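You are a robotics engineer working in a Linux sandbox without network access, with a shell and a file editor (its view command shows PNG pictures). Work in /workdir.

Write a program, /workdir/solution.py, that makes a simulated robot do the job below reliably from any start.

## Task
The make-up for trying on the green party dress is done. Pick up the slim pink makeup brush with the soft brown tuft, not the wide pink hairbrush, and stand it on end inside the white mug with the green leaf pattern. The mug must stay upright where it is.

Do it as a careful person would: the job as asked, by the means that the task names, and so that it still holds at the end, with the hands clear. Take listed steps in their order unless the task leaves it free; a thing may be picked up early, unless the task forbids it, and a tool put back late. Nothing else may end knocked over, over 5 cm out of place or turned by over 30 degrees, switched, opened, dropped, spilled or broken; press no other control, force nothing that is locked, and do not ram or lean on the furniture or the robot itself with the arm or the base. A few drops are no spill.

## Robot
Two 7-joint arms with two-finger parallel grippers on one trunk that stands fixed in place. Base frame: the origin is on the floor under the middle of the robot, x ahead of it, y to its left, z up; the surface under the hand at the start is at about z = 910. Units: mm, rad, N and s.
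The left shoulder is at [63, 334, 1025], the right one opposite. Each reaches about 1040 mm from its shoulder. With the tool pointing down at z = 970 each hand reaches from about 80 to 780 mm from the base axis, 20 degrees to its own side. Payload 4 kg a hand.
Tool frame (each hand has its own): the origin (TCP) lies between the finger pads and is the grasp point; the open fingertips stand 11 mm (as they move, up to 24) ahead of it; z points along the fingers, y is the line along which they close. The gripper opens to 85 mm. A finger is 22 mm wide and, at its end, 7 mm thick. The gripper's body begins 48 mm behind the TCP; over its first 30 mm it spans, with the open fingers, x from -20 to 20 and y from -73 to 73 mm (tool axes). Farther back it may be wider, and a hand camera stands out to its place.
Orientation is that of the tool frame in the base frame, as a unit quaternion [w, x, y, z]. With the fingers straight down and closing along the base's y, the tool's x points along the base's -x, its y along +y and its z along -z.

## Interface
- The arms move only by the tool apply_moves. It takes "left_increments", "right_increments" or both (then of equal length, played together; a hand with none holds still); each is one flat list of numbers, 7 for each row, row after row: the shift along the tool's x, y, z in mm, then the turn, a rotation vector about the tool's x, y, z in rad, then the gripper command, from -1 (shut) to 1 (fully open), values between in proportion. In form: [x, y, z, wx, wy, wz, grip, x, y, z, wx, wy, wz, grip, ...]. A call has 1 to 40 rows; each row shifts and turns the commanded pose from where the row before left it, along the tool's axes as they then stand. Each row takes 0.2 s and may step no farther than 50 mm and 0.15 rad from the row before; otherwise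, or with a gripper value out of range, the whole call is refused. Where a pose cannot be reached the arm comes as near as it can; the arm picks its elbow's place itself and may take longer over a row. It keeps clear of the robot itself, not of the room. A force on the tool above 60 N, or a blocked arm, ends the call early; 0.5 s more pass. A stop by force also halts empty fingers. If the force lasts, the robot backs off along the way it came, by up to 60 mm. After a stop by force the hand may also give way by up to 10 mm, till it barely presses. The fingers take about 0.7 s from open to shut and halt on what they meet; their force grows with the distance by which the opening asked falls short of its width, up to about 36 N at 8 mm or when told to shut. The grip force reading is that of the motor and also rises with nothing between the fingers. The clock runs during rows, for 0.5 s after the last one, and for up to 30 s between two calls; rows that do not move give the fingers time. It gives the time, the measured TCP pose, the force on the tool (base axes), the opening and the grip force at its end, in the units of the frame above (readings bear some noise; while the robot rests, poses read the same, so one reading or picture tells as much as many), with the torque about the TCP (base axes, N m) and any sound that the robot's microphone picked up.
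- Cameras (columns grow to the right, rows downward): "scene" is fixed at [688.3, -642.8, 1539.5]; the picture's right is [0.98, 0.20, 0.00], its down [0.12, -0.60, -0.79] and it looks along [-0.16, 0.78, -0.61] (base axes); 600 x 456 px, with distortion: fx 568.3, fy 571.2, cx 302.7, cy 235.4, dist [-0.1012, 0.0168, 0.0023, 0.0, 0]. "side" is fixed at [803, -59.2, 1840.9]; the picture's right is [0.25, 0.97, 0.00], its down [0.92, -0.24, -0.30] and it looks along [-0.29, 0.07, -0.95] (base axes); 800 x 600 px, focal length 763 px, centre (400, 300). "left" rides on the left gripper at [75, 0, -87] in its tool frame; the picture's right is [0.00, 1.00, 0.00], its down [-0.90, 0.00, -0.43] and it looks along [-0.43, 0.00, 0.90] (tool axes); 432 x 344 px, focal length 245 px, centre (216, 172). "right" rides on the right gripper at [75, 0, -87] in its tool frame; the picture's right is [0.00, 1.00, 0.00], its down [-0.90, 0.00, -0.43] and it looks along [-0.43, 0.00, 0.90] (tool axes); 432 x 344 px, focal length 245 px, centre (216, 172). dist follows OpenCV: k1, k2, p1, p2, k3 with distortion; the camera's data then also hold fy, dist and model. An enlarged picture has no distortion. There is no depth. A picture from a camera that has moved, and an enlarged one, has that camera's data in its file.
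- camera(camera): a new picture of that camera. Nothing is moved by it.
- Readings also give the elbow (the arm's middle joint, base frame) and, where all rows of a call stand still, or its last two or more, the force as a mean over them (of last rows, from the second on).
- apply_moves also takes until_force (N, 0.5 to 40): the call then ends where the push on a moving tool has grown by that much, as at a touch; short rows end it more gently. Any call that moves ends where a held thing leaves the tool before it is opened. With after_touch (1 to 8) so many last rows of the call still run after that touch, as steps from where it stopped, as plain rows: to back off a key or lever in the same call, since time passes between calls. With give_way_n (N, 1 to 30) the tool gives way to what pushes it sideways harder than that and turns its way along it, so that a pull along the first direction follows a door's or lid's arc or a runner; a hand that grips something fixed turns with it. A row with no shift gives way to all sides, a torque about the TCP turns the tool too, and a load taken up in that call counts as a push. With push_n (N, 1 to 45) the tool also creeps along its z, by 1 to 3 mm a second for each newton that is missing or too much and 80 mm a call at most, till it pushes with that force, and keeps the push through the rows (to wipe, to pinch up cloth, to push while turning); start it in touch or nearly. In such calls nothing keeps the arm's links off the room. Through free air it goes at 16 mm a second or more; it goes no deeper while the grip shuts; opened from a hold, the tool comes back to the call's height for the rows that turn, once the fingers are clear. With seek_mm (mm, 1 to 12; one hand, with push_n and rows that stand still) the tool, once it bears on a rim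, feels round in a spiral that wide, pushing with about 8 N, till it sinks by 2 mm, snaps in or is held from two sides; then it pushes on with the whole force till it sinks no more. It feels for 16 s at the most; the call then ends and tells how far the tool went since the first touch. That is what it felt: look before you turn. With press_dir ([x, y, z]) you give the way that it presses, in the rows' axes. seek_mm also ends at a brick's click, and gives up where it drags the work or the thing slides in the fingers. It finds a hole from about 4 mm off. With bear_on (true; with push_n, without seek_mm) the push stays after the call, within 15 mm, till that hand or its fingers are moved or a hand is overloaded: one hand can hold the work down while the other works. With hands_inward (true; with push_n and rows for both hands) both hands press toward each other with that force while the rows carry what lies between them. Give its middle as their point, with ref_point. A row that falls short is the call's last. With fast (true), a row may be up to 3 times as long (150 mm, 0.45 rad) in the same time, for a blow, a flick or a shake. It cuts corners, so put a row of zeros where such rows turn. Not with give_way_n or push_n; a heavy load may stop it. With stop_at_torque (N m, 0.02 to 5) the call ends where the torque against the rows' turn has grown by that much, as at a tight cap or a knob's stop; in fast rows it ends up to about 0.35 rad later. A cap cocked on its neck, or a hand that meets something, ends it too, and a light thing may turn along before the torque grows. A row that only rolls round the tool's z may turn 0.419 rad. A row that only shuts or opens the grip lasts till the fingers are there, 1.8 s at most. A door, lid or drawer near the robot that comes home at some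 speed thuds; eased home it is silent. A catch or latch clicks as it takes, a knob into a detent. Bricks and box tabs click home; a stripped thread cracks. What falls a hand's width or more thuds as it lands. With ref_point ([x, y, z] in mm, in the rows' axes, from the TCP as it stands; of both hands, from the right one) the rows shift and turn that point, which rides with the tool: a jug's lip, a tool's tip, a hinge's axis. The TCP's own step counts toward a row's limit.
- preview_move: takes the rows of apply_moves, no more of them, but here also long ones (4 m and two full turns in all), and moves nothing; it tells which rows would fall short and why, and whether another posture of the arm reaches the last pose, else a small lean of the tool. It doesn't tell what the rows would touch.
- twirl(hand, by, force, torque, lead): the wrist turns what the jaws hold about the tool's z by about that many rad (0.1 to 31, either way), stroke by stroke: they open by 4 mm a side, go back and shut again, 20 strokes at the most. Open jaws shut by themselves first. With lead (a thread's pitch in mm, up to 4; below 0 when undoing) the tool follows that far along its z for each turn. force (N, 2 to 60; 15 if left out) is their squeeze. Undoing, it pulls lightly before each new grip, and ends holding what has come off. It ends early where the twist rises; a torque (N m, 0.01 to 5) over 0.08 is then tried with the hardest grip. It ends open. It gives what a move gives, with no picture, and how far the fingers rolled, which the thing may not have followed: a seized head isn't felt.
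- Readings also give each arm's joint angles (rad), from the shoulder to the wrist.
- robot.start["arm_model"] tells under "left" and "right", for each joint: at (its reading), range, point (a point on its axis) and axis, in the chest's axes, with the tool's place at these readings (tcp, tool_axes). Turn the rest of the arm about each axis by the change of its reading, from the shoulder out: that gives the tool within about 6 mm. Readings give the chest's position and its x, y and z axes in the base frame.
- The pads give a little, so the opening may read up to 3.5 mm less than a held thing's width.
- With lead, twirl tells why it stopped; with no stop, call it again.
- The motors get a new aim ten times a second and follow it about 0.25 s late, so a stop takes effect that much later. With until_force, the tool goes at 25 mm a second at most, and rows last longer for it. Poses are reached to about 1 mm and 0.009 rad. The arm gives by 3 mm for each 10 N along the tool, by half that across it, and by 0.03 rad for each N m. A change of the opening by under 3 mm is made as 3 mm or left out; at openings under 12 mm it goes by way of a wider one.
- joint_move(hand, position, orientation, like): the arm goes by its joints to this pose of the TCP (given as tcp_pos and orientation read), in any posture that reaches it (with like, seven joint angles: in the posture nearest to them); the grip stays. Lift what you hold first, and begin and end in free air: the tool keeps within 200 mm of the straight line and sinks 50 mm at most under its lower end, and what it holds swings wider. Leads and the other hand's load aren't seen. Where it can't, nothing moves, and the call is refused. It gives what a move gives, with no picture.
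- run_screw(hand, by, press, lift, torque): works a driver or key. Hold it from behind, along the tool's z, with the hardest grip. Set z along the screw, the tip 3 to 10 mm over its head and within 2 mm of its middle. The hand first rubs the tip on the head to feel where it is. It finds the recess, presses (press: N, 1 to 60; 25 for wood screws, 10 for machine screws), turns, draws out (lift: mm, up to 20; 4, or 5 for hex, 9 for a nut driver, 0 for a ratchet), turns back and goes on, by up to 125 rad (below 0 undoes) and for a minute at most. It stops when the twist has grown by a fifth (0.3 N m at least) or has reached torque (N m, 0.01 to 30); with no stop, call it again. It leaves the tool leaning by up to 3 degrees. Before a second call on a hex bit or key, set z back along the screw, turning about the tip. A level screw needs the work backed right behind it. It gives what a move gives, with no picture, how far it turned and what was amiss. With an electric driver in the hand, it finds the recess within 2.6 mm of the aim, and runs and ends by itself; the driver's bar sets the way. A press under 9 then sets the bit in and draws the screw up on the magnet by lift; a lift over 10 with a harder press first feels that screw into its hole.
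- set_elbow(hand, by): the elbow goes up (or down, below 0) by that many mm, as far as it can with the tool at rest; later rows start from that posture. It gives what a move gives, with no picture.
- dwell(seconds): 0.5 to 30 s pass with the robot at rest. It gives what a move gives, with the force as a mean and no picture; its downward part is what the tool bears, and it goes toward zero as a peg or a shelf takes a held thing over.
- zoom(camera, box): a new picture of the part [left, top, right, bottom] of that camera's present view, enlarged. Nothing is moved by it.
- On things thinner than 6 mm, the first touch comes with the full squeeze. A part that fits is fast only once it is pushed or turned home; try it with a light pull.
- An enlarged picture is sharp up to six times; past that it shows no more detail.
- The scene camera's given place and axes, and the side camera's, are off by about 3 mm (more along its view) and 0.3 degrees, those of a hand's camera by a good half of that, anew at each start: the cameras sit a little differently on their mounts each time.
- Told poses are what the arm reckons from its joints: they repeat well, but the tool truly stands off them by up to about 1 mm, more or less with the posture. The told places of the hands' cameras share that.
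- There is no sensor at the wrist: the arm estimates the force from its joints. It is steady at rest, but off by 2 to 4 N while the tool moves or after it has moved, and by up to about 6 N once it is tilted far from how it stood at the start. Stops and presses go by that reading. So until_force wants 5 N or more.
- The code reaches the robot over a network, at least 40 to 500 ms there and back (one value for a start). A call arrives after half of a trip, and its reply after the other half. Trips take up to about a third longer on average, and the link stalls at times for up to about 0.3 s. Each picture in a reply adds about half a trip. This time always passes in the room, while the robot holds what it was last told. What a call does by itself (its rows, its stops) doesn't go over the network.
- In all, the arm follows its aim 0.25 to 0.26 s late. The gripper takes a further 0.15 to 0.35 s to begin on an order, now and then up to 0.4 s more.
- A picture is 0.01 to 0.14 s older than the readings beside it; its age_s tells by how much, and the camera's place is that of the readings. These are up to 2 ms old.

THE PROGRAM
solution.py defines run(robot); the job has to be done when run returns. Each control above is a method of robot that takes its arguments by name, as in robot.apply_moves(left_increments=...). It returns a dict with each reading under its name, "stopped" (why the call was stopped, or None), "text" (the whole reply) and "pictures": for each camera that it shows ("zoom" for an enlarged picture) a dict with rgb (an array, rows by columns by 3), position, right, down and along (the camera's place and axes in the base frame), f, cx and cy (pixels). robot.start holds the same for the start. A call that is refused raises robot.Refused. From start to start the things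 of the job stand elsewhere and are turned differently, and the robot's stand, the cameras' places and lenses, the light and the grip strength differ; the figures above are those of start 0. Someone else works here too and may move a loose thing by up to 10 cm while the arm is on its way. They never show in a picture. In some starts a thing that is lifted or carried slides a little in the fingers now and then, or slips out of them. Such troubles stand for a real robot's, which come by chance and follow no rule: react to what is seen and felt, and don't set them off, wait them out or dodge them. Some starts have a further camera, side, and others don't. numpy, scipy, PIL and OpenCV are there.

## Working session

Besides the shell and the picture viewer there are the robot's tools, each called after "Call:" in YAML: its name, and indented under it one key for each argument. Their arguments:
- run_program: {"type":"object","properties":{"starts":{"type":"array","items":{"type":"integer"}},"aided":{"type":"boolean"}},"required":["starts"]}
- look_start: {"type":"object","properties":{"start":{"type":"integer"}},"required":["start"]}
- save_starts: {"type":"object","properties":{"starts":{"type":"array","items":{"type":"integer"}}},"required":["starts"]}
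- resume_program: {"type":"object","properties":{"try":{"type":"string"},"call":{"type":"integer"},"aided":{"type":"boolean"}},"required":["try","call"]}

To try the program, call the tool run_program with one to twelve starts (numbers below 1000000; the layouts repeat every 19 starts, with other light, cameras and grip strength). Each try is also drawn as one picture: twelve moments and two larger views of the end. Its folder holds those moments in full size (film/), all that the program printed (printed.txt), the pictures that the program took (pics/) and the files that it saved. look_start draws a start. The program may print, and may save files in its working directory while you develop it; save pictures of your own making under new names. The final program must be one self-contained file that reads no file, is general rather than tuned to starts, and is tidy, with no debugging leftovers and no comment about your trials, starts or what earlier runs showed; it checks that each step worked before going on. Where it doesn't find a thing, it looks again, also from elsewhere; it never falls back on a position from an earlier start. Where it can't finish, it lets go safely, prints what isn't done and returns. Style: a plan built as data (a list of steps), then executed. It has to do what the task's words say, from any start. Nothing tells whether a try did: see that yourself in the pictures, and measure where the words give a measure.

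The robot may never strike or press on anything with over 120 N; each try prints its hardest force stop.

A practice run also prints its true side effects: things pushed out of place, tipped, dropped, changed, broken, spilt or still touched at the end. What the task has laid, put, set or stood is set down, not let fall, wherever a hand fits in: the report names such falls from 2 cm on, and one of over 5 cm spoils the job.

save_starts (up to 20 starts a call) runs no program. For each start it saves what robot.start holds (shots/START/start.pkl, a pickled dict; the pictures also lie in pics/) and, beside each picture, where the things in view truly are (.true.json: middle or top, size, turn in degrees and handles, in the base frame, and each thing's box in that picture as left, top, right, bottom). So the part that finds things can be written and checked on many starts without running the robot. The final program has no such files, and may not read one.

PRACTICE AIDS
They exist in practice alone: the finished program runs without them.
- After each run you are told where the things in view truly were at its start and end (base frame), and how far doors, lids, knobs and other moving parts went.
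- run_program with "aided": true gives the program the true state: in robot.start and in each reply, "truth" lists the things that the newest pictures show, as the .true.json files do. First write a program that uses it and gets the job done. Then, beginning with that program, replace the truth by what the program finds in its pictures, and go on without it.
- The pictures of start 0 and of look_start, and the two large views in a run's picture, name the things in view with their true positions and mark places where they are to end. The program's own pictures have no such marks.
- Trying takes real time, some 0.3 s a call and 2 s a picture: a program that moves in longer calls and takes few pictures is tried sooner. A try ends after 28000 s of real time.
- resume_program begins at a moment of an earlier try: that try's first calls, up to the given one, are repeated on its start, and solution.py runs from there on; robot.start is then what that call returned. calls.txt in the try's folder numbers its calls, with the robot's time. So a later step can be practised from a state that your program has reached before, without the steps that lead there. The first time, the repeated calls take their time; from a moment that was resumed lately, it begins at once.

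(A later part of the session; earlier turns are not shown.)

```bash
cd /workdir && cat src/p1b_find.py
```

```text
def level_grid(area, step, z):
    """Points of a level plane over ((x0, x1), (y0, y1)), rows along x."""
    x, y = np.meshgrid(*(np.arange(low, high + step / 2, step) for low, high in area), indexing="ij")
    return np.dstack([x, y, np.full(x.shape, z)])


def blobs(mask, least):
    """The cells (column, row) of each connected part of a mask with at least so many."""
    count, labels, stats, _ = cv2.connectedComponentsWithStats(mask.astype("u1"))
    return [np.argwhere(labels == k)[:, ::-1] for k in range(1, count) if stats[k, cv2.CC_STAT_AREA] >= least]


def pinkness(tones):
    red, blue, bright = np.moveaxis(np.nan_to_num(tones), -1, 0)
    fits = (red > -0.02) & (red < 0.42 + blue) & (bright > -0.8)
    return np.where(fits, np.minimum(red + blue, 3.5 * blue), 0)


def is_gold(tones):
    return (tones[..., 1] < -0.12) & (tones[..., 0] > -0.1) & (tones[..., 0] < 0.4)


def is_brown(tones):
    return (tones[..., 2] < -0.3) & (tones[..., 0] > 0.03) & (tones[..., 0] < 0.45)


def is_red(tones):
    return (tones[..., 0] > 0.4) & (tones[..., 1] > -0.2) & (tones[..., 1] < 0.6 * tones[..., 0] - 0.1)


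def is_leaf(tones):
    return (tones[..., 0] < -0.12) & (tones[..., 1] < -0.25) & (tones[..., 2] > -1.1)


def pink_image(view, distance):
    """The picture's pinkness, with glare filled in between the edges of a handle this far away."""
    pink, size = pinkness(view.tones), max(int(view.focal[0] * 2 * HANDLE_RADIUS / distance) | 1, 3)
    edges = (pink > 0.08) & (view.tones[..., 0] > 0.02) & (view.tones[..., 2] > -0.1)
    glare = (view.tones[..., 2] > 0.3) | (view.rgb[..., 0] > 245)
    filled = glare & (cv2.morphologyEx(edges.astype("u1"), cv2.MORPH_CLOSE, np.ones((size, size))) > 0)
    return np.where(filled, np.maximum(pink, 0.3), pink)


def pink_bars(view, origin, normal):
    """The two ends of each slim pink bar, taken to lie in this plane."""
    pink = pink_image(view, abs((origin - view.place) @ normal))
    for cells in blobs(cv2.morphologyEx((pink > 0.15).astype("u1"), cv2.MORPH_CLOSE, np.ones((3, 3))), 12):
        strength = pink[cells[:, 1], cells[:, 0]]
        points = view.onto(cells[strength > 0.5 * np.percentile(strength, 80)], origin, normal)
        if len(points) < 8:
            continue
        middle = points.mean(0)
        along, across, _ = np.linalg.svd(points - middle, full_matrices=False)[2]
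        stations, sight = (points - middle) @ along, unit(middle - view.place)
        foreshortening = abs(np.cross(unit(np.cross(along, sight)), along) @ normal)
        if 35 < np.ptp(stations) < 145 and np.std((points - middle) @ across) * foreshortening < 5.5:
            line = middle + np.arange(stations.min() - 4, stations.max() + 4, 0.5)[:, None] * along
            profile = np.nan_to_num(view.sample(line, pink))
            inside = line[profile > 0.45 * np.percentile(profile, 70)]
            if len(inside) > 50:
                yield inside[0], inside[-1]


def facing(view, point, axis):
    """The way from a point on the brush's axis to the side that the camera sees."""
    sight = view.place - point
    return unit(sight - (sight * axis).sum(-1, keepdims=True) * axis)


def head_match(view, tip, axis):
    """How well a gold ferrule and a brown tuft show where this brush would have them, 0 to 1."""
    tip, axis = tip[..., None, :], axis[..., None, :]
    out = facing(view, tip + FERRULE_END * axis, axis)
    shares = []
    for test, stations, radius in ((is_gold, (102, 106, 110, 114, 118), 7), (is_brown, (142, 149, 156, 163), 10)):
        along, aside = np.array(list(product(stations, (-0.5, 0, 0.5)))).T[..., None]
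        points = tip + along * axis + radius * (out + aside * np.cross(out, axis))
        shares.append(test(view.sample(points)).mean(-1))
    return np.sqrt(shares[0] * shares[1])


def lying_brush(view):
    """The makeup brush on the counter: a slim pink handle, then gold, then a brown tuft."""
    def at_height(point, z):
        return view.place + (point - view.place) * (z - view.place[2]) / (point[2] - view.place[2])

    found, neck_z = [], LYING_TIP_Z + LYING_SLOPE * HANDLE_END
    for ends in pink_bars(view, (LYING_TIP_Z + neck_z) / 2 * UP, UP):
        for tip, neck in (ends, ends[::-1]):
            out = HANDLE_RADIUS * facing(view, neck, unit(neck - tip))
            tip, neck = at_height(tip, LYING_TIP_Z), at_height(neck, neck_z + out[2]) - out
            shown, axis = length(neck - tip), unit(unit((neck - tip) * [1, 1, 0]) + LYING_SLOPE * UP)
            tip = neck - HANDLE_END * axis
            score = head_match(view, tip, axis) * np.exp(-((shown - HANDLE_END) / 60) ** 2)
            if score > 0.3 and shown < 1.2 * HANDLE_END and in_work_area(neck):
                found.append(Brush(tip, axis, score))
    return max(found, key=lambda brush: brush.score, default=None)


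def handle_share(view, brush):
    """The part of the handle's line that shows pink, allowing a few mm to either side."""
    along, aside = np.mgrid[12:72:4.0, -4:5:2.0][..., None]
    points = brush.tip + along * brush.axis + aside * unit(np.cross(brush.axis, UP))
    seen = view.project(points)[1].all(-1)
    pink = view.sample(points, pink_image(view, view.place[2] - TABLE_Z))
    return (pink.max(-1) > 0.15)[seen].mean() if seen.any() else 0.0


def beside_fingers(view, brush):
    """The brush seen from close above, where only its place sideways shows well; None if it is gone."""
    sideways, neck = unit(np.cross(brush.axis, UP)), brush.tip + HANDLE_END * brush.axis
    for ends in pink_bars(view, brush.tip, np.cross(sideways, brush.axis)):
        first, last = sorted(ends, key=lambda end: end @ brush.axis)
        axis = unit(last - first)
        if axis @ brush.axis > 0.97 and length(np.cross(neck - first, axis)) < 12 and abs((neck - last) @ axis) < 25:
            return Brush(first + ((neck - first) @ axis - HANDLE_END) * axis, axis, brush.score)
    return None


def held_brush(view, place, frame, expected):
    """The brush in a hand, in that hand's axes: a slim pink bar in the plane midway between the fingers."""
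    if abs(unit(view.place - place) @ frame[:, 1]) < 0.36:
        return None
    sideways = np.cross(expected.axis, [0, 1, 0])
    along, aside = np.mgrid[-50:105, -85:86][..., None]
    plane = expected.tip + along * expected.axis + aside * sideways
    tones = view.sample(place + plane @ frame.T)
    pink = cv2.morphologyEx((pinkness(tones) > 0.13).astype("u1"), cv2.MORPH_OPEN, np.ones((3, 3)))
    for cells in sorted(blobs(cv2.morphologyEx(pink, cv2.MORPH_TOPHAT, np.ones((1, 30))), 300), key=len, reverse=True):
        rows = np.unique(cells[:, 1])
        slope, offset = theilslopes([cells[cells[:, 1] == row, 0].mean() for row in rows], rows)[:2]
        end = rows[0] + 3
        tip, axis = plane[end, 0] + (offset + slope * end) * sideways, unit(expected.axis + slope * sideways)
        beyond = view.sample(place + (tip - np.arange(7, 14)[:, None] * axis) @ frame.T)
        ends_here = np.isfinite(beyond).all() and pinkness(beyond).mean() < 0.1
        through_pads = length(np.cross(tip - [0, 0, 12], axis)) < 22
        if len(rows) > 35 and ends_here and through_pads and 75 < length(tip) < 175:
            return Brush(tip, axis, expected.score)
    return None


def standing_brush(view, mug):
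    """How well the picture shows the brush's head standing out of the mug, 0 to 1."""
    poses = [(np.array([*mug, MUG_FLOOR_Z]) + foot * way, way, lean)
             for way in heading(np.arange(0, 6.28, 0.2)) for foot, lean in
             ((-20, 0.38), (-10, 0.3), (0, 0.2), (9, 0.1), (0, 0.05))]
    tips, ways, leans = (np.array(column) for column in zip(*poses))
    axes = np.sin(leans)[:, None] * ways + np.cos(leans)[:, None] * UP
    return float(head_match(view, tips, axes).max())


def ring_response(image, radius, measure):
    """For each cell, the mean round a circle of measure(inside, on, outside), radii in cells."""
    border = int(max(radius)) + 1
    padded, total = np.pad(image, border, constant_values=np.nan), 0
    ways = heading(np.linspace(0, 2 * np.pi, 60, endpoint=False))[:, :2]
    for way in ways:
        corners = np.rint(border + np.outer(radius, way)).astype(int)
        total += np.nan_to_num(measure(*(padded[i:i + len(image), j:j + image.shape[1]] for i, j in corners)))
    return total / len(ways)


def mug_rim(view, near, reach):
    """The middle of the mug's rim, a thin bright ring, near a place, and how clear it is."""
    def ridge(inside, on, outside):
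        return np.clip(np.minimum(on - inside, on - outside), -0.1, 0.1) / 0.2 + \
            (np.clip(on - inside, -0.2, 0.2) + np.clip(on - outside, -0.2, 0.2)) / 0.8

    grid = level_grid([(at - reach - 33, at + reach + 33) for at in near], 1.0, RIM_Z)
    response = ring_response(view.sample(grid)[..., 2], RIM_RADIUS + np.array([-4, 0, 4]), ridge)
    best = np.unravel_index(response.argmax(), response.shape)
    return grid[best][:2], float(response[best])


def leaf_share(view, mug):
    """The part of the mug's near wall that shows green leaves."""
    toward = np.arctan2(*(view.place[:2] - mug)[::-1])
    wall = [[*mug, z] + 26 * heading(toward + a) for z in np.arange(928, 1000, 5.0) for a in np.linspace(-1, 1, 11)]
    return float(is_leaf(view.sample(np.array(wall))).mean())


def leaf_mug(view):
    """The middle of the mug with green leaves under a bright rim, and how clear it is."""
    found = []
    for cells in sorted(blobs(cv2.dilate(is_leaf(view.tones).astype("u1"), np.ones((7, 7))), 110), key=len)[-4:]:
        spot = np.median(view.onto(cells, (TABLE_Z + 55) * UP, UP), axis=0)
        if in_work_area(spot):
            mug, clear = mug_rim(view, spot[:2] + 25 * unit(spot - view.place)[:2], 55)
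            if clear > 0.25 and leaf_share(view, mug) > 0.04:
                found.append((mug, clear))
    return max(found, key=lambda mug: mug[1], default=None)


def mug_handle(views, mug):
    """The heading of the mug's dark green handle, or None where the pictures leave it open."""
    angles = np.arange(0, 2 * np.pi, np.pi / 36)
    bow = np.array([(40, 84), (49, 84), (57, 79), (62, 70), (61, 58), (55, 46), (47, 35), (38, 27)])
    points = np.array([*mug, TABLE_Z]) + heading(angles)[:, None] * bow[:, :1] + UP * bow[:, 1:]
    votes = 0
    for view in views:
        size = int(view.focal[0] * 16 / length(view.place - [*mug, RIM_Z])) | 1
        warmth = view.tones[..., 0] + 0.2 * view.tones[..., 2]
        thin = cv2.morphologyEx(warmth, cv2.MORPH_BLACKHAT, np.ones((size, size)))
        sight = points - view.place
        passing = np.min([length(view.place[:2] + sight[..., :2] * (z - view.place[2]) / sight[..., 2:] - mug)
                          for z in np.linspace(TABLE_Z, RIM_Z, 11)], axis=0)
        shown = np.clip((view.sample(points, thin) - 0.05) / 0.1, 0, 1)
        votes += np.where(passing > 33, np.nan_to_num(shown), 0).mean(-1)
    best = votes.argmax()
    rival = votes[np.abs(wrap(angles - angles[best])) > 0.7].max()
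    return angles[best] if votes[best] > 1.6 * rival + 0.15 else None


def gift_box(views):
    """The red gift box and its bow as prisms: it stands where red shows at its foot and its top."""
    step, footprint = 4.0, 0
    for view in views:
        red = is_red(view.tones)
        shape = np.zeros(red.shape, "u1")
        for cells in blobs(cv2.morphologyEx(red.astype("u1"), cv2.MORPH_CLOSE, np.ones((15, 15))), 400):
            cv2.fillConvexPoly(shape, cv2.convexHull(cells.astype("i4")), 1)
        layers = [view.sample(level_grid(WORK_AREA, step, z), shape) for z in (TABLE_Z + 8, BOX_TOP - 5)]
        footprint = footprint + (np.minimum(*layers) > 0.5)
    footprint, fits, grid = np.sqrt(footprint).astype("f4"), [], level_grid(WORK_AREA, step, 0)
    kernel_cells = level_grid([(-104, 104)] * 2, step, 0)
    for yaw in np.arange(0, np.pi / 2, np.pi / 60):
        off = np.maximum(np.abs(kernel_cells @ heading(yaw)), np.abs(kernel_cells @ heading(yaw + np.pi / 2)))
        kernel = np.clip((BOX_HALF - off) / 12, 0, 1)
        response = cv2.filter2D(footprint, -1, kernel / kernel.sum(), borderType=cv2.BORDER_CONSTANT)
        fits.append((response.max(), yaw, grid[np.unravel_index(response.argmax(), response.shape)][:2]))
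    cover, yaw, centre = max(fits, key=lambda fit: fit[0])
    if cover < 0.15:
        return []
    doubt = 3.0 if cover > 1.0 else 20.0
    return [Prism(centre, yaw, (BOX_HALF, BOX_HALF), doubt, BOX_TOP), Prism(centre, 0, (0, 0), 45 + doubt, BOW_TOP)]


def steel_dish(views):
    """The wide steel dish as a prism, found by the sharp edge of its rim."""
    def edge(inside, on, outside):
        return np.clip((on - np.minimum(inside, outside)) / 0.25, 0, 1)

    step, response = 4.0, 0
    grid = level_grid([(low - 150, high + 150) for low, high in WORK_AREA], step, DISH_TOP)
    for view in views:
        contrast = cv2.morphologyEx(view.tones[..., 2], cv2.MORPH_GRADIENT, np.ones((3, 3)))
        response += ring_response(view.sample(grid, contrast), (DISH_RADIUS + np.array([-20, 0, 14])) / step, edge)
    best = np.unravel_index(response.argmax(), response.shape)
    return [Prism(grid[best][:2], 0, (0, 0), DISH_RADIUS + 4, DISH_TOP)] if response[best] > 0.6 else []


def bare_counter(views, brush):
    """A test that tells whether all of some points lie on plain, smooth counter, or where the brush lay."""
    step = 4.0
    grid = level_grid(WORK_AREA, step, TABLE_Z)
    stations = np.clip((grid - brush.tip) @ brush.axis, 0, BRUSH_END)
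    bare = length((grid - brush.tip - stations[..., None] * brush.axis)[..., :2]) < 15 + stations / 7
    for view in views:
        tones = np.nan_to_num(view.sample(grid), nan=-3.0)
        smooth = cv2.morphologyEx(tones[..., 2], cv2.MORPH_GRADIENT, np.ones((3, 3))) < 0.3
        bare |= smooth & (np.abs(tones) < (0.14, 0.2, 0.6)).all(-1)

    def holds(points):
        rows, columns = ((points[:, :2] - grid[0, 0, :2]) / step).astype(int).T
        return in_work_area(points).all() and bare[rows, columns].all()

    return holds
```

```bash
cd /workdir && cat src/p5_job.py
```

```text
# ---------------------------------------------------------------- the job's steps

TURNS = np.radians(np.arange(-200, 201, 20))


class Job:
    """What is known of the room and the brush, and the steps that act on it."""

    def __init__(self, robot):
        self.rig = Rig(robot)
        self.fixed_cameras = [name for name in robot.start["pictures"] if name not in HANDS]
        self.first_views = [View(picture) for picture in robot.start["pictures"].values()]
        self.hand_views, self.others, self.vain_places, self.rejected = [], [], [], set()
        self.brush = self.mug = self.mug_handle = None
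        self.grasp = self.pick = self.carry = self.held = None
        self.must_shift, self.touch = False, 5.0

    @property
    def hand(self):
        return self.grasp.hand

    @property
    def things(self):
        """Everything that the hands keep clear of. The mug's handle fills a ring until it is seen."""
        if self.mug is None:
            return TRUNK + self.others
        if self.mug_handle is None:
            handle = Prism(self.mug, 0, (0, 0), 68, RIM_Z - 10)
        else:
            handle = Prism(self.mug + 42 * heading(self.mug_handle)[:2], self.mug_handle, (12, 0), 14, RIM_Z - 10)
        return TRUNK + self.others + [Prism(self.mug, 0, (0, 0), RIM_RADIUS + 3, RIM_Z), handle]

    def close_view(self, camera, low, high):
        """An enlarged picture of the mug and the space above it, between these heights."""
        corners = np.array([[*(self.mug + aside), z] for aside in product((-60, 60), repeat=2) for z in (low, high)])
        return self.rig.look_closer(camera, self.rig.look(camera), corners)

    def first_in_reach(self, hand, routes):
        return next((route for route in routes[:8] if self.rig.reaches(hand, route.waypoints)), None)

    def travel(self, hand, routes):
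        """Take the best of these routes that the robot finds in reach."""
        route = self.first_in_reach(hand, routes)
        return route is not None and self.rig.move(hand, route.waypoints)

    def park(self, hand):
        """Take an empty hand out to its own side."""
        poses = mirrored(PARKING, hand)
        self.travel(hand, free_routes(self.rig, hand, poses, self.things, -np.abs(poses[:, 1]) / 200))

    def withdraw(self, hand):
        """Open an empty hand and take it up and out from among the things."""
        pose = self.rig.pose(hand)
        if pose[2] < TRAVEL_Z - 10:
            self.rig.open_to(hand, max(self.rig.width(hand), GRASP_OPENING))
            self.rig.move(hand, drawn_back(pose) if abs(pose[4]) > 0.7 else at_least(pose, pose[2] + 60))
        if self.rig.width(hand) < 80:
            self.rig.open_to(hand, 85.0)

    def go_to_lookout(self, lookout):
        goals = {hand: mirrored(lookout, hand) for hand in HANDS}
        waiting = sorted(HANDS, key=lambda hand: length(self.rig.pose(hand)[:3] - goals[OTHER[hand]][:3]))
        for hand in waiting * 2:
            if hand in waiting and (self.rig.unwind(hand, goals[hand]) or
                                    self.travel(hand, free_routes(self.rig, hand, goals[hand], self.things))):
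                waiting.remove(hand)

    def note_mug(self, view):
        """Take the mug's place from this view; tells how far it has moved, None if it doesn't show."""
        found = leaf_mug(view)
        if found is None or found[1] < 0.45:
            return None
        moved, self.mug = length(found[0] - self.mug), found[0]
        if moved > 15:
            self.mug_handle = mug_handle([view, *map(self.rig.look, self.fixed_cameras)], self.mug)
        return moved

    def check_mug(self):
        """Look at the mug with the free hand, else with the fixed cameras; tells how far it has moved."""
        moved = self.note_mug(self.rig.look(OTHER[self.hand]))
        for camera in self.fixed_cameras:
            if moved is None:
                found = leaf_mug(view := self.rig.look(camera))
                if found is not None:
                    moved = self.note_mug(view) if length(found[0] - self.mug) > 20 else 0.0
        return moved or 0.0

    def check_hold(self):
        if "left the tool" in (self.rig.reading["stopped"] or "") or self.rig.width(self.hand) < 5:
            self.held = None
            raise Setback("the brush left the fingers")

    def move_held(self, waypoints, stride=25.0, **options):
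        arrived = self.rig.move(self.hand, waypoints, stride, 0.1, **options)
        self.check_hold()
        return arrived

    def let_go(self, opening):
        self.rig.open_to(self.hand, opening)
        self.held = None

    def belief(self, brush):
        """How much a sighting counts: less where a close look has already shown no brush."""
        return brush.score * 0.5 ** sum(length(brush.tip - tip) < 25 for tip in self.vain_places)

    def survey(self):
        """Find the brush, the mug and what stands around them, from more places if need be."""
        for hand in HANDS:
            self.withdraw(hand)
        views, self.first_views = self.first_views or [self.rig.look(hand) for hand in HANDS], []
        brushes, mugs, self.hand_views = [], [], []
        for lookout in LOOKOUTS:
            self.go_to_lookout(lookout)
            new = [self.rig.look(camera) for camera in (*HANDS, *self.fixed_cameras)]
            self.hand_views += new[:2]
            views += new
            for view in views if lookout is LOOKOUTS[0] else new:
                brush, mug, trust = lying_brush(view), leaf_mug(view), 1.0 if view in new else 0.5
                if brush and self.belief(brush) > 0.1:
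                    brushes.append((trust * self.belief(brush), brush))
                if mug:
                    mugs.append((trust * mug[1] * (1.5 if view in new[:2] else 1), mug[0]))
            if mugs:
                self.mug = likeliest(mugs)
                if self.grasp and not brushes and self.stands_in_mug(new):
                    return "check"
            if brushes and mugs:
                self.brush = likeliest(brushes)
                self.mug_handle = mug_handle(views, self.mug)
                self.others = gift_box(views) + steel_dish(views)
                return None
        raise Setback("the makeup brush isn't to be seen" if mugs else "the mug isn't to be seen", weight=8)

    def choices(self, grasps, goals, awkwardness):
        """These grasps with their routes to the brush and on to the goals, best first."""
        choices = []
        for grasp in grasps:
            for pick in pick_routes(self.rig, grasp, self.brush, self.things)[:1]:
                arm, down, cost = self.rig.arms[grasp.hand], pick.waypoints[-1], pick.cost + awkwardness(grasp)
                held = in_hand(self.brush, down)
                carries = carry_routes(arm, pick.postures[-1], down, held, goals(held, down), self.things)
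                choices += [Choice(cost + carry.cost, grasp, pick, carry, held) for carry in carries[:4]]
        return sorted(choices, key=lambda choice: choice.cost)

    def standing_choices(self):
        """Ways to take the brush straight to the mug."""
        return self.choices([grasp for grasp in STANDING_GRASPS if grasp not in self.rejected],
                            lambda held, down: standing_goals(held, self.mug, down[3] + TURNS),
                            lambda grasp: 1.2 * (0.5 - grasp.slant))

    def shifting_choices(self):
        """Ways to move the brush to a more open place first."""
        spots = free_spots(self.hand_views, self.brush, self.things)[:12]
        return self.choices([grasp for grasp in MOVING_GRASPS if spots and grasp not in self.rejected],
                            lambda held, down: laying_goals(held, spots, down),
                            lambda grasp: abs(grasp.station - 100) / 40 + abs(grasp.slant))

    def watching_routes(self, hand, holder_yaw, keep_off, avoid_here=False):
        """Ways of the free hand to where it sees the mug and stays clear of the balls keep_off."""
        poses, costs = watching_poses(hand, self.mug, holder_yaw)
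        costs += 10 * avoid_here * shortfall(length(poses[:, :3] - self.rig.pose(hand)[:3]), 160)
        return free_routes(self.rig, hand, poses, self.things, costs, keep_off.reshape(-1, 4))

    def with_watchers(self, choices):
        """Some unlike choices, each with the free hand's routes to its post, best first."""
        pairs, kinds = [], set()
        for choice in choices:
            grasp, yaw = choice.grasp, choice.carry.waypoints[1][3]
            kind = grasp.hand, grasp.side, round(wrap(yaw) / 0.4)
            if kind not in kinds and len(kinds) < 8:
                kinds.add(kind)
                swept = [loaded_arm(self.rig.arms[grasp.hand], choice.held, route.poses, route.postures)
                         for route in (choice.pick, choice.carry)]
                routes = self.watching_routes(OTHER[grasp.hand], yaw, np.vstack(swept))
                pairs += [(choice, routes)] if routes else []
        return sorted(pairs, key=lambda pair: pair[0].cost + 0.5 * pair[1][0].cost)

    def choose(self):
        """Settle on a hand and a grasp, and post the other hand where its camera sees the mug."""
        for hand in HANDS:
            self.withdraw(hand)
        for self.must_shift in (False, True):
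            choices = self.shifting_choices() if self.must_shift else self.standing_choices()
            for (_, self.grasp, self.pick, self.carry, _), routes in self.with_watchers(choices):
                if self.travel(OTHER[self.hand], routes):
                    if self.rig.reaches(self.hand, np.vstack([self.pick.waypoints, self.carry.waypoints])):
                        return
                    self.rejected.add(self.grasp)
                    raise Setback("the planned way is out of reach", "choose")
        self.rejected.clear()
        raise Setback("no way to take the brush was found", weight=6)

    def refresh_pick(self, brush):
        """Follow a small change in the brush's place; a large one calls for a new choice."""
        if brush is None:
            if self.belief(self.brush) < self.brush.score:
                self.rejected.update(grasp for grasp in STANDING_GRASPS + MOVING_GRASPS
                                     if grasp._replace(station=self.grasp.station) == self.grasp)
            self.vain_places.append(self.brush.tip)
            raise Setback("the brush doesn't show under the hand")
        planned, self.brush = self.pick.waypoints[-1], brush
        change = grasp_pose(brush, self.grasp) - planned
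        change[3] = wrap(change[3])
        waypoints = self.pick.waypoints + change
        gap = gap_to_things(carried(hand_balls(GRASP_OPENING), between(waypoints[1:], (6, 3))), self.things).min()
        if length(change[:2]) > 25 or abs(change[3]) > 0.25 or gap < 2:
            self.rig.move(self.hand, at_least(self.rig.pose(self.hand), self.pick.waypoints[1][2]))
            raise Setback("the brush or the mug is elsewhere now", "choose")
        self.pick = self.pick._replace(waypoints=waypoints)
        return length(change[:2]) + 100 * abs(change[3])

    def approach(self):
        """Go over the brush and measure it from there, until it is seen to lie still."""
        self.rig.open_to(self.hand, GRASP_OPENING)
        if not self.rig.move(self.hand, self.pick.waypoints[:2]):
            self.rejected.add(self.grasp)
            raise Setback("the hand didn't get over the brush")
        self.check_mug()
        for _ in range(6):
            if self.refresh_pick(lying_brush(self.rig.look(self.hand))) < 3:
                return
        raise Setback("the brush doesn't lie still")

    def take(self):
        """Come down around the brush, see that it is still there, and shut the fingers."""
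        if not self.rig.move(self.hand, self.pick.waypoints[2], stride=25):
            self.rejected.add(self.grasp)
            raise Setback("the hand didn't get down to the brush")
        self.check_mug()
        self.refresh_pick(beside_fingers(self.rig.look(self.hand), self.brush))
        close, down = self.pick.waypoints[2:]
        self.rig.move(self.hand, close)
        self.rig.move(self.hand, down, stride=5, until_force=7)
        if self.rig.pose(self.hand)[2] > down[2] + 4:
            self.rejected.add(self.grasp)
            raise Setback("the fingers met something above the counter")
        if handle_share(self.rig.look(self.hand), self.brush) < 0.3:
            raise Setback("the brush isn't between the fingers")
        pose = self.rig.pose(self.hand)
        self.rig.open_to(self.hand, 0.0)
        if not 7 < self.rig.width(self.hand) < 29:
            raise Setback("the fingers didn't shut on the brush")
        self.held = in_hand(self.brush, pose)
        self.rejected.clear()
        self.vain_places.clear()

    def lift(self):
        self.move_held(self.rig.pose(self.hand) + [0, 0, 35, 0, 0], stride=12)
        return "lay down" if self.must_shift else None

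    def routes_held(self, goals):
        rig, hand = self.rig, self.hand
        return carry_routes(rig.arms[hand], rig.joints(hand), rig.pose(hand), self.held, goals,
                            self.things, rig.balls(OTHER[hand]))

    def carry_to_mug(self):
        """Swing the brush upright on the way to a place above the mug."""
        self.check_mug()
        planned = self.carry.waypoints[1][3] - self.carry.waypoints[0][3]
        now = self.rig.pose(self.hand)[3]
        planned = now + wrap(self.carry.waypoints[0][3] - now) + planned
        for _ in range(2):
            routes = self.routes_held(standing_goals(self.held, self.mug, now + np.append(TURNS, planned - now)))
            routes.sort(key=lambda route: route.cost + 1.5 * abs(np.sin(route.waypoints[1][3] - planned)))
            route = self.first_in_reach(self.hand, routes)
            if route:
                self.carry = route._replace(waypoints=route.waypoints[[1, 1, 2, 3]])
                if self.move_held(route.waypoints[:2]):
                    return
                raise Setback("the way to the mug was blocked", "carry")
            self.park(OTHER[self.hand])
        raise Setback("the mug is out of reach with this grasp", "lay down")

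    def measure_over_mug(self):
        """Measure the mug and the brush in the hand in one picture; tells whether some camera showed both."""
        rig = self.rig
        if self.check_mug() > 25:
            raise Setback("the mug is elsewhere now", "carry")
        for camera in (OTHER[self.hand], *self.fixed_cameras):
            view = self.close_view(camera, TABLE_Z, RIM_Z + 150)
            mug, clear = mug_rim(view, self.mug, 20)
            if clear > 0.3:
                if camera in HANDS:
                    self.mug = mug
                view.place[:2] += self.mug - mug
                held = held_brush(view, rig.pose(self.hand)[:3], rig.frame(self.hand), self.held)
                if held:
                    self.held = held
                    return True
        return False

    def repost_watcher(self):
        """Take the free hand to another place from which it sees the mug."""
        arm, now = self.rig.arms[self.hand], self.rig.pose(self.hand)
        path = between(np.vstack([now, standing_goals(self.held, self.mug, [now[3]])[0]]), (1, 3, 2))
        postures, _ = arm.follow(self.rig.joints(self.hand), path[None])
        swept = loaded_arm(arm, self.held, path, postures[0])
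        self.travel(OTHER[self.hand], self.watching_routes(OTHER[self.hand], now[3], swept, avoid_here=True))

    def aim(self):
        """Bring the tip over the mug's mouth, until a picture shows it there."""
        rig, yaw, reposted = self.rig, self.rig.pose(self.hand)[3], 0
        for _ in range(7):
            if not self.measure_over_mug():
                reposted += 1
                if reposted > 2:
                    raise Setback("the brush's tip and the mug's rim don't both show", "lay down")
                self.repost_watcher()
                continue
            goal = upright_pose(self.held, self.mug, yaw, RIM_Z + 22)
            if not 0.5 < abs(goal[4]) < 1.55:
                raise Setback("the brush has turned too far in the fingers", "lay down")
            miss = goal - rig.pose(self.hand)
            if length(miss[:2]) < 3.5 and abs(miss[2]) < 12 and abs(miss[4]) < 0.05:
                return
            if not self.move_held(goal, stride=12):
                raise Setback("the hand didn't get over the mug", "carry")
        raise Setback("the tip doesn't settle over the mug", "carry")

    def tip(self):
        return self.rig.pose(self.hand)[:3] + self.rig.frame(self.hand) @ self.held.tip

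    def lowest_tip_z(self, pose):
        """How low the tip can go with the hand turned like this before the fingers near the rim."""
        upward = tool_frame(pose)[2]
        fingertips = FINGER_REACH * upward[2] - FINGER_HALF_WIDTH * abs(upward[0])
        return RIM_Z + 2 - fingertips + upward @ self.held.tip

    def lower(self):
        """Lower the brush until its tip is felt, or seen, to be on the mug's floor."""
        rig, top = self.rig, self.rig.pose(self.hand)
        top[:2] = upright_pose(self.held, self.mug, top[3], RIM_Z)[:2]
        start_z, lowest = self.tip()[2], self.lowest_tip_z(top)
        for tip_z, stride in ((MUG_FLOOR_Z + 14, 10), (MUG_FLOOR_Z - 12, 2), (MUG_FLOOR_Z - 12, 2)):
            goal = top + [0, 0, max(tip_z, lowest) - start_z, 0, 0]
            self.move_held(goal, stride, until_force=self.touch + stride / 5)
            touched, height = bool(rig.reading["stopped"]), self.tip()[2] - MUG_FLOOR_Z
            if (touched and not 8 < height < 45) or height < lowest - MUG_FLOOR_Z + 2:
                break
        if touched and height > 30:
            self.touch += 1
            setback = Setback("the brush met something above the mug's floor", "aim", weight=2)
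        elif not touched and height > 12:
            setback = Setback("the brush has slid too far in the fingers", "lay down")
        elif self.check_mug() > 18:
            setback = Setback("the mug is elsewhere now", "carry")
        else:
            self.move_held(rig.pose(self.hand) + [0, 0, 1.0 * touched, 0, 0])
            return
        self.move_held(top + [0, 0, 15, 0, 0], stride=15)
        raise setback

    def release(self):
        self.let_go(RELEASE_OPENING)
        if not self.rig.move(self.hand, drawn_back(self.rig.pose(self.hand)), stride=15):
            raise Setback("the hand didn't get clear of the brush")
        self.rig.shift(self.hand, [0, 0, 50], stride=25)

    def stands_in_mug(self, views):
        return any(standing_brush(view, self.mug) > 0.55 and mug_rim(view, self.mug, 12)[1] > 0.3 for view in views)

    def check(self):
        """See that the brush stands in the upright mug with the hands away."""
        self.rig.robot.dwell(seconds=1.0)
        views = (self.close_view(camera, TABLE_Z, RIM_Z + 100) for camera in (*HANDS, *self.fixed_cameras))
        if not self.stands_in_mug(views):
            raise Setback("the brush isn't seen to stand in the mug", weight=4)
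        return "end"

    def laying_route(self):
        """A way to lay the held brush down: where it lay before, if that will do, or on bare counter."""
        spots = free_spots(self.hand_views, self.brush, self.things)
        back = [self.brush] if gap_to_things(brush_balls(self.brush), self.things) > 5 else []
        groups = [spots[:4], spots[4:12], spots[12:60]]
        for group in filter(None, groups + [back] if self.must_shift else [back] + groups):
            goals = laying_goals(self.held, group, self.rig.pose(self.hand))
            route = self.first_in_reach(self.hand, self.routes_held(goals))
            if route:
                return route
        return None

    def lay_down(self):
        """Lay the held brush on the counter, to take it anew from there."""
        route = self.laying_route()
        if route is None:
            self.park(OTHER[self.hand])
            route = self.laying_route()
        if route is None:
            raise Setback("no free place to lay the brush down", "carry", weight=4)
        down = route.waypoints[2]
        if not self.move_held(np.vstack([route.waypoints[:2], down + [0, 0, 25, 0, 0]])):
            raise Setback("the way down to the counter was blocked", "lay down", weight=3)
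        self.move_held(down - [0, 0, 2, 0, 0], stride=3, until_force=6)
        self.let_go(GRASP_OPENING)
        return "survey"

    def give_up(self):
        """Set the brush down, on whatever is under it if there is no better place, and take the hands away."""
        failures = Setback, self.rig.robot.Refused
        if self.held:
            with suppress(*failures):
                self.lay_down()
        if self.held:
            with suppress(*failures):
                self.rig.shift(self.hand, [0, 0, TABLE_Z - self.rig.pose(self.hand)[2]], stride=8, until_force=6)
                self.let_go(GRASP_OPENING)
        for hand in HANDS:
            with suppress(*failures):
                self.withdraw(hand)


# A step that returns nothing is followed by the next one, otherwise by the one it names.
PLAN = [
    ("survey", Job.survey),
    ("choose", Job.choose),
    ("approach", Job.approach),
    ("take", Job.take),
    ("lift", Job.lift),
    ("carry", Job.carry_to_mug),
    ("aim", Job.aim),
    ("lower", Job.lower),
    ("release", Job.release),
    ("check", Job.check),
    ("lay down", Job.lay_down),
]
PATIENCE = 24


def run(robot):
    job, names = Job(robot), [name for name, _ in PLAN]
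    name, patience, trouble = names[0], PATIENCE, None
    while name != "end" and patience > 0:
        index = names.index(name)
        patience -= 2 * (name == "lay down")
        try:
            name = PLAN[index][1](job) or names[index + 1]
        except Setback as setback:
            trouble = f"{name}: {setback}"
            print(trouble)
            name, patience = setback.back, patience - setback.weight
        except (robot.Refused, ValueError, cv2.error) as error:
            trouble = f"{name}: {error}"
            print(trouble)
            name, patience = "carry" if job.held else "survey", patience - 4
    if name == "end":
        print("Done: the makeup brush stands in the leaf mug.")
    else:
        job.give_up()
        print(f"Not done: the makeup brush doesn't stand in the leaf mug ({trouble}).")
```

```bash
cd /workdir && cat src/p2_kin.py src/p3_rig.py
```

```text
# ---------------------------------------------------------------- arms and room

CAMERA_AT = np.array([75.0, 0.0, -87.0])
CAMERA_PITCH = 0.445
FINGER_REACH, FINGER_HALF_WIDTH = 24.0, 11.0
ELBOW_UP = [0.5, 0.0, 0.0, 1.4, 0.1, 1.5, 2.6]
TRUNK = [Prism(np.array([0.0, 0.0]), 0, (0, 0), 45, 2000), Prism(np.array([0.0, 0.0]), 0, (135, 450), 0, TABLE_Z),
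         Prism(np.array([62.0, 332.0]), 0, (0, 0), 60, 1090), Prism(np.array([62.0, -332.0]), 0, (0, 0), 60, 1090)]


def tool_frame(pose):
    """The tool's axes, as columns, for poses of shape (..., 5)."""
    ahead, tilt = heading(pose[..., 3]), pose[..., 4:5]
    x = np.cos(tilt) * ahead + np.sin(tilt) * UP
    z = np.sin(tilt) * ahead - np.cos(tilt) * UP
    return np.stack([x, np.cross(z, x), z], -1)


def between(waypoints, counts):
    """Poses along straight legs through waypoints (..., n, 5), so many to each leg."""
    legs = []
    for leg, count in enumerate(counts):
        share = np.arange(1, count + 1)[:, None] / count
        start, end = waypoints[..., leg:leg + 1, :], waypoints[..., leg + 1:leg + 2, :]
        legs.append(start + share * (end - start))
    return np.concatenate(legs, -2)


def hand_balls(opening):
    """Balls (x, y, z, radius) in tool axes that fill the hand, its camera and its wrist."""
    pad, tip = opening / 2, FINGER_REACH - 13.0 * (opening / 85.0) ** 2
    finger = [(5, pad + 3, tip - 7, 7), (4, pad + 4, tip - 20, 9), (3, pad + 8, tip - 34, 11),
              (4, pad + 20, tip - 48, 14), (5, 46 + 0.14 * opening, -66, 17)]
    balls = [(sx * x, sy * y, z, r) for x, y, z, r in finger for sx in (1, -1) for sy in (1, -1)]
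    balls += [(0, 0, z, 47) for z in (-100, -140, -180, -230, -290)]
    balls += [(76, 0, -90, 25), (-52, 0, -100, 30), (72, 24, -180, 32), (72, -24, -180, 32)]
    return np.array(balls, float)


def brush_balls(brush):
    """Balls that fill the brush, in the axes that it is given in."""
    stations = [(5, 6), (25, 7), (45, 7), (65, 7), (85, 7), (115, 10), (142, 17), (160, 22)]
    return np.array([[*(brush.tip + s * brush.axis), r] for s, r in stations])


def carried(balls, poses):
    """Balls given in tool axes, in the base frame at each of these poses."""
    centres = poses[..., None, :3] + balls[:, :3] @ np.swapaxes(tool_frame(poses), -1, -2)
    return np.concatenate([centres, np.broadcast_to(balls[:, 3:], centres.shape[:-1] + (1,))], -1)


def gap_to_things(balls, prisms):
    """The least gap between a set of balls (..., n, 4) and upright rounded prisms."""
    least = np.full(balls.shape[:-1], np.inf)
    for prism in prisms:
        c, s = np.cos(prism.yaw), np.sin(prism.yaw)
        off = np.abs((balls[..., :2] - prism.centre) @ np.array([[c, -s], [s, c]])) - prism.half
        beside = length(np.maximum(off, 0)) + np.minimum(off.max(-1), 0) - prism.rounding
        above = balls[..., 2] - prism.top
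        gap = np.hypot(np.maximum(beside, 0), np.maximum(above, 0))
        least = np.minimum(least, gap + np.minimum(np.maximum(beside, above), 0))
    return (least - balls[..., 3]).min(-1)


def gap_to_balls(balls, others):
    """The least gap between a set of balls (..., n, 4) and the balls others (m, 4)."""
    a, b = balls[..., :3], others[:, :3]
    square = (a * a).sum(-1)[..., None] - 2 * a @ b.T + (b * b).sum(-1)
    return ((np.sqrt(np.maximum(square, 0)) - others[:, 3]).min(-1) - balls[..., 3]).min(-1)


class Arm:
    """One arm's kinematics, worked out for many postures at once."""

    def __init__(self, start, hand):
        model, chest = start["arm_model"][hand], np.array(start["chest axes"], float)
        self.rest = np.array(model["at"])
        self.low, self.high = np.array(model["range"]).T
        self.points = start["chest position"] + np.array(model["point"]) @ chest
        self.axes = np.array(model["axis"]) @ chest
        self.axes /= length(self.axes)[:, None]
        self.tcp = start["chest position"] + np.array(model["tcp"]) @ chest
        self.tool = Rotation.from_matrix((np.array(model["tool_axes"]) @ chest).T).as_matrix()

    def forward(self, joints):
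        """TCP, tool frame, and each joint's point and axis, for joints of shape (..., 7)."""
        turn, shift, points, axes = np.eye(3), np.zeros(joints.shape[:-1] + (3,)), [], []
        for k, (point, axis) in enumerate(zip(self.points, self.axes)):
            points.append(turn @ point + shift)
            axes.append(np.broadcast_to(turn @ axis, shift.shape))
            angle, skew = (joints[..., k] - self.rest[k])[..., None, None], np.cross(np.eye(3), axis)
            turn = turn @ (np.eye(3) + np.sin(angle) * skew + (1 - np.cos(angle)) * (skew @ skew))
            shift = points[-1] - turn @ point
        return turn @ self.tcp + shift, turn @ self.tool, np.stack(points, -2), np.stack(axes, -2)

    def follow(self, joints, paths):
        """Postures along paths (n, k, 5), and each path's least room to a joint's end.

        The room is negative where the arm cannot follow.
        """
        joints = np.broadcast_to(joints, (len(paths), 7)).copy()
        postures, room, lever = [], np.full(len(paths), np.inf), 300.0
        middle, span = (self.low + self.high) / 2, (self.high - self.low) / 2
        for poses in np.swapaxes(paths, 0, 1):
            wanted = tool_frame(poses)
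            for round_ in range(5):
                tcp, frame, points, axes = self.forward(joints)
                twist = 0.5 * np.cross(frame, wanted, axis=-2).sum(-1)
                error = np.concatenate([(poses[:, :3] - tcp) / lever, twist], -1)
                if round_ == 4:
                    break
                jacobian = np.concatenate([np.cross(axes, tcp[:, None] - points) / lever, axes], -1)
                normal = np.swapaxes(jacobian, 1, 2) @ jacobian + 1e-3 * np.eye(6)
                ease = -0.15 * ((joints - middle) / span) ** 7 * (round_ == 0)
                rest = error - np.einsum("nj,nje->ne", ease, jacobian)
                step = ease + (jacobian @ np.linalg.solve(normal, rest[..., None]))[..., 0]
                joints = np.clip(joints + np.clip(step, -0.5, 0.5), self.low, self.high)
            ends = np.minimum(joints - self.low, self.high - joints)
            ends[:, 3] = np.minimum(ends[:, 3], joints[:, 3] - 0.3)
            room = np.minimum(room, np.where(length(error) < 0.015, ends.min(-1), -1.0))
            postures.append(joints)
        return np.stack(postures, 1), room

    def balls(self, joints):
        """Balls that fill the arm and its hand in these postures."""
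        tcp, frame, points, _ = self.forward(joints)
        shoulder, elbow, wrist = (points[..., k, :] for k in (1, 3, 5))
        parts = [(shoulder + t * (elbow - shoulder), 58) for t in (0, 0.25, 0.5, 0.75, 1)]
        parts += [(elbow + t * (wrist - elbow), 58) for t in (0.25, 0.5, 0.75, 1)]
        parts += [(tcp + frame @ np.array([x, 0.0, z]), r) for x, z, r in
                  ((0, -240, 52), (30, -175, 82), (15, -90, 85), (0, -25, 66))]
        return np.stack([np.concatenate([p, np.full(p.shape[:-1] + (1,), r)], -1) for p, r in parts], -2)


# ---------------------------------------------------------------- driving the robot

class Setback(Exception):
    """A step did not work. back is the step to go on with, weight the patience that this costs."""

    def __init__(self, why, back="survey", weight=1):
        super().__init__(why)
        self.back, self.weight = back, weight


class Rig:
    """The robot with its latest readings."""

    def __init__(self, robot):
        self.robot, self.reading = robot, robot.start
        self.arms = {hand: Arm(robot.start, hand) for hand in HANDS}
        self.grips, self.yaws = dict.fromkeys(HANDS, 1.0), dict.fromkeys(HANDS, 0.0)

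    def frame(self, hand):
        return Rotation.from_quat(np.roll(self.reading[hand + "_orientation"], -1)).as_matrix()

    def pose(self, hand):
        """The hand's pose; its yaw runs on from the one last asked for, without wrapping."""
        _, y, z = self.frame(hand).T
        yaw = self.yaws[hand] + wrap(np.arctan2(y[0], -y[1]) - self.yaws[hand])
        return np.array([*self.reading[hand + "_tcp_pos"], yaw, np.arctan2(z @ heading(yaw), -z[2])])

    def joints(self, hand):
        return np.array(self.reading[hand + "_joint angles"], float)

    def balls(self, hand):
        return self.arms[hand].balls(self.joints(hand))

    def width(self, hand):
        return self.reading[hand + "_gripper_width"]

    def legs(self, hand, waypoints, stride, swing):
        """Poses from the present one through the waypoints, in steps of at most this size."""
        waypoints = np.vstack([self.pose(hand), waypoints])
        change = np.diff(waypoints, axis=0)
        counts = np.maximum(length(change[:, :3]) / stride, length(change[:, 3:]) / swing)
        return between(waypoints, np.maximum(np.ceil(counts), 1).astype(int))

    def rows(self, hand, poses):
        place, frame, rows = self.pose(hand)[:3], self.frame(hand), []
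        for pose, then in zip(poses, tool_frame(poses)):
            turn = Rotation.from_matrix(frame.T @ then).as_rotvec()
            rows += [*(frame.T @ (pose[:3] - place)), *turn, self.grips[hand]]
            place, frame = pose[:3], then
        return {hand + "_increments": [float(value) for value in rows]}

    def reaches(self, hand, waypoints):
        """Whether the robot itself finds every pose on this way in reach."""
        try:
            reply = self.robot.preview_move(**self.rows(hand, self.legs(hand, waypoints, 200.0, 0.55)))
        except self.robot.Refused:
            return False
        return "fall short" not in reply["text"]

    def move(self, hand, waypoints, stride=40.0, swing=0.12, **options):
        """Go through the waypoints; tells whether the hand arrived."""
        poses = self.legs(hand, waypoints, stride, swing)
        for part in np.array_split(poses, -(-len(poses) // 40)):
            self.reading = self.robot.apply_moves(**self.rows(hand, part), **options)
            self.yaws[hand] = part[-1, 3]
            miss = self.pose(hand) - part[-1]
            if self.reading["stopped"] or length(miss[:3]) > 6 or length(miss[3:]) > 0.05:
                return False
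        return True

    def shift(self, hand, by, **options):
        return self.move(hand, self.pose(hand) + [*by, 0, 0], **options)

    def unwind(self, hand, pose):
        """Rise, and go to a pose by the joints with the elbow up; tells whether the robot would."""
        if self.pose(hand)[2] < pose[2] - 80:
            self.move(hand, at_least(self.pose(hand), pose[2] - 60))
        orientation = np.roll(Rotation.from_matrix(tool_frame(pose)).as_quat(), 1)
        try:
            self.reading = self.robot.joint_move(hand=hand, position=pose[:3].tolist(),
                                                 orientation=orientation.tolist(), like=ELBOW_UP)
        except self.robot.Refused:
            return False
        return not self.reading["stopped"]

    def open_to(self, hand, opening):
        self.grips[hand] = opening / 42.5 - 1
        self.reading = self.robot.apply_moves(**{hand + "_increments": ([0.0] * 6 + [self.grips[hand]]) * 3})

    def look(self, camera):
        return View(self.robot.camera(camera=camera)["pictures"][camera])

    def look_closer(self, camera, view, points):
        """An enlarged picture of the part of the camera's view that holds these points."""
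        pixels = np.clip(view.project(points)[0], 0, view.size)
        low, high = pixels.min(0), pixels.max(0)
        share = ((high - low) / view.size).max()
        if share > 0.85 or (high - low).min() < 2:
            return view
        half = max(share, 0.18) / 2 * view.size
        middle = np.clip((low + high) / 2, half, view.size - half)
        box = [int(value) for value in (*(middle - half), *(middle + half))]
        return View(self.robot.zoom(camera=camera, box=box)["pictures"]["zoom"], view.counter)
```

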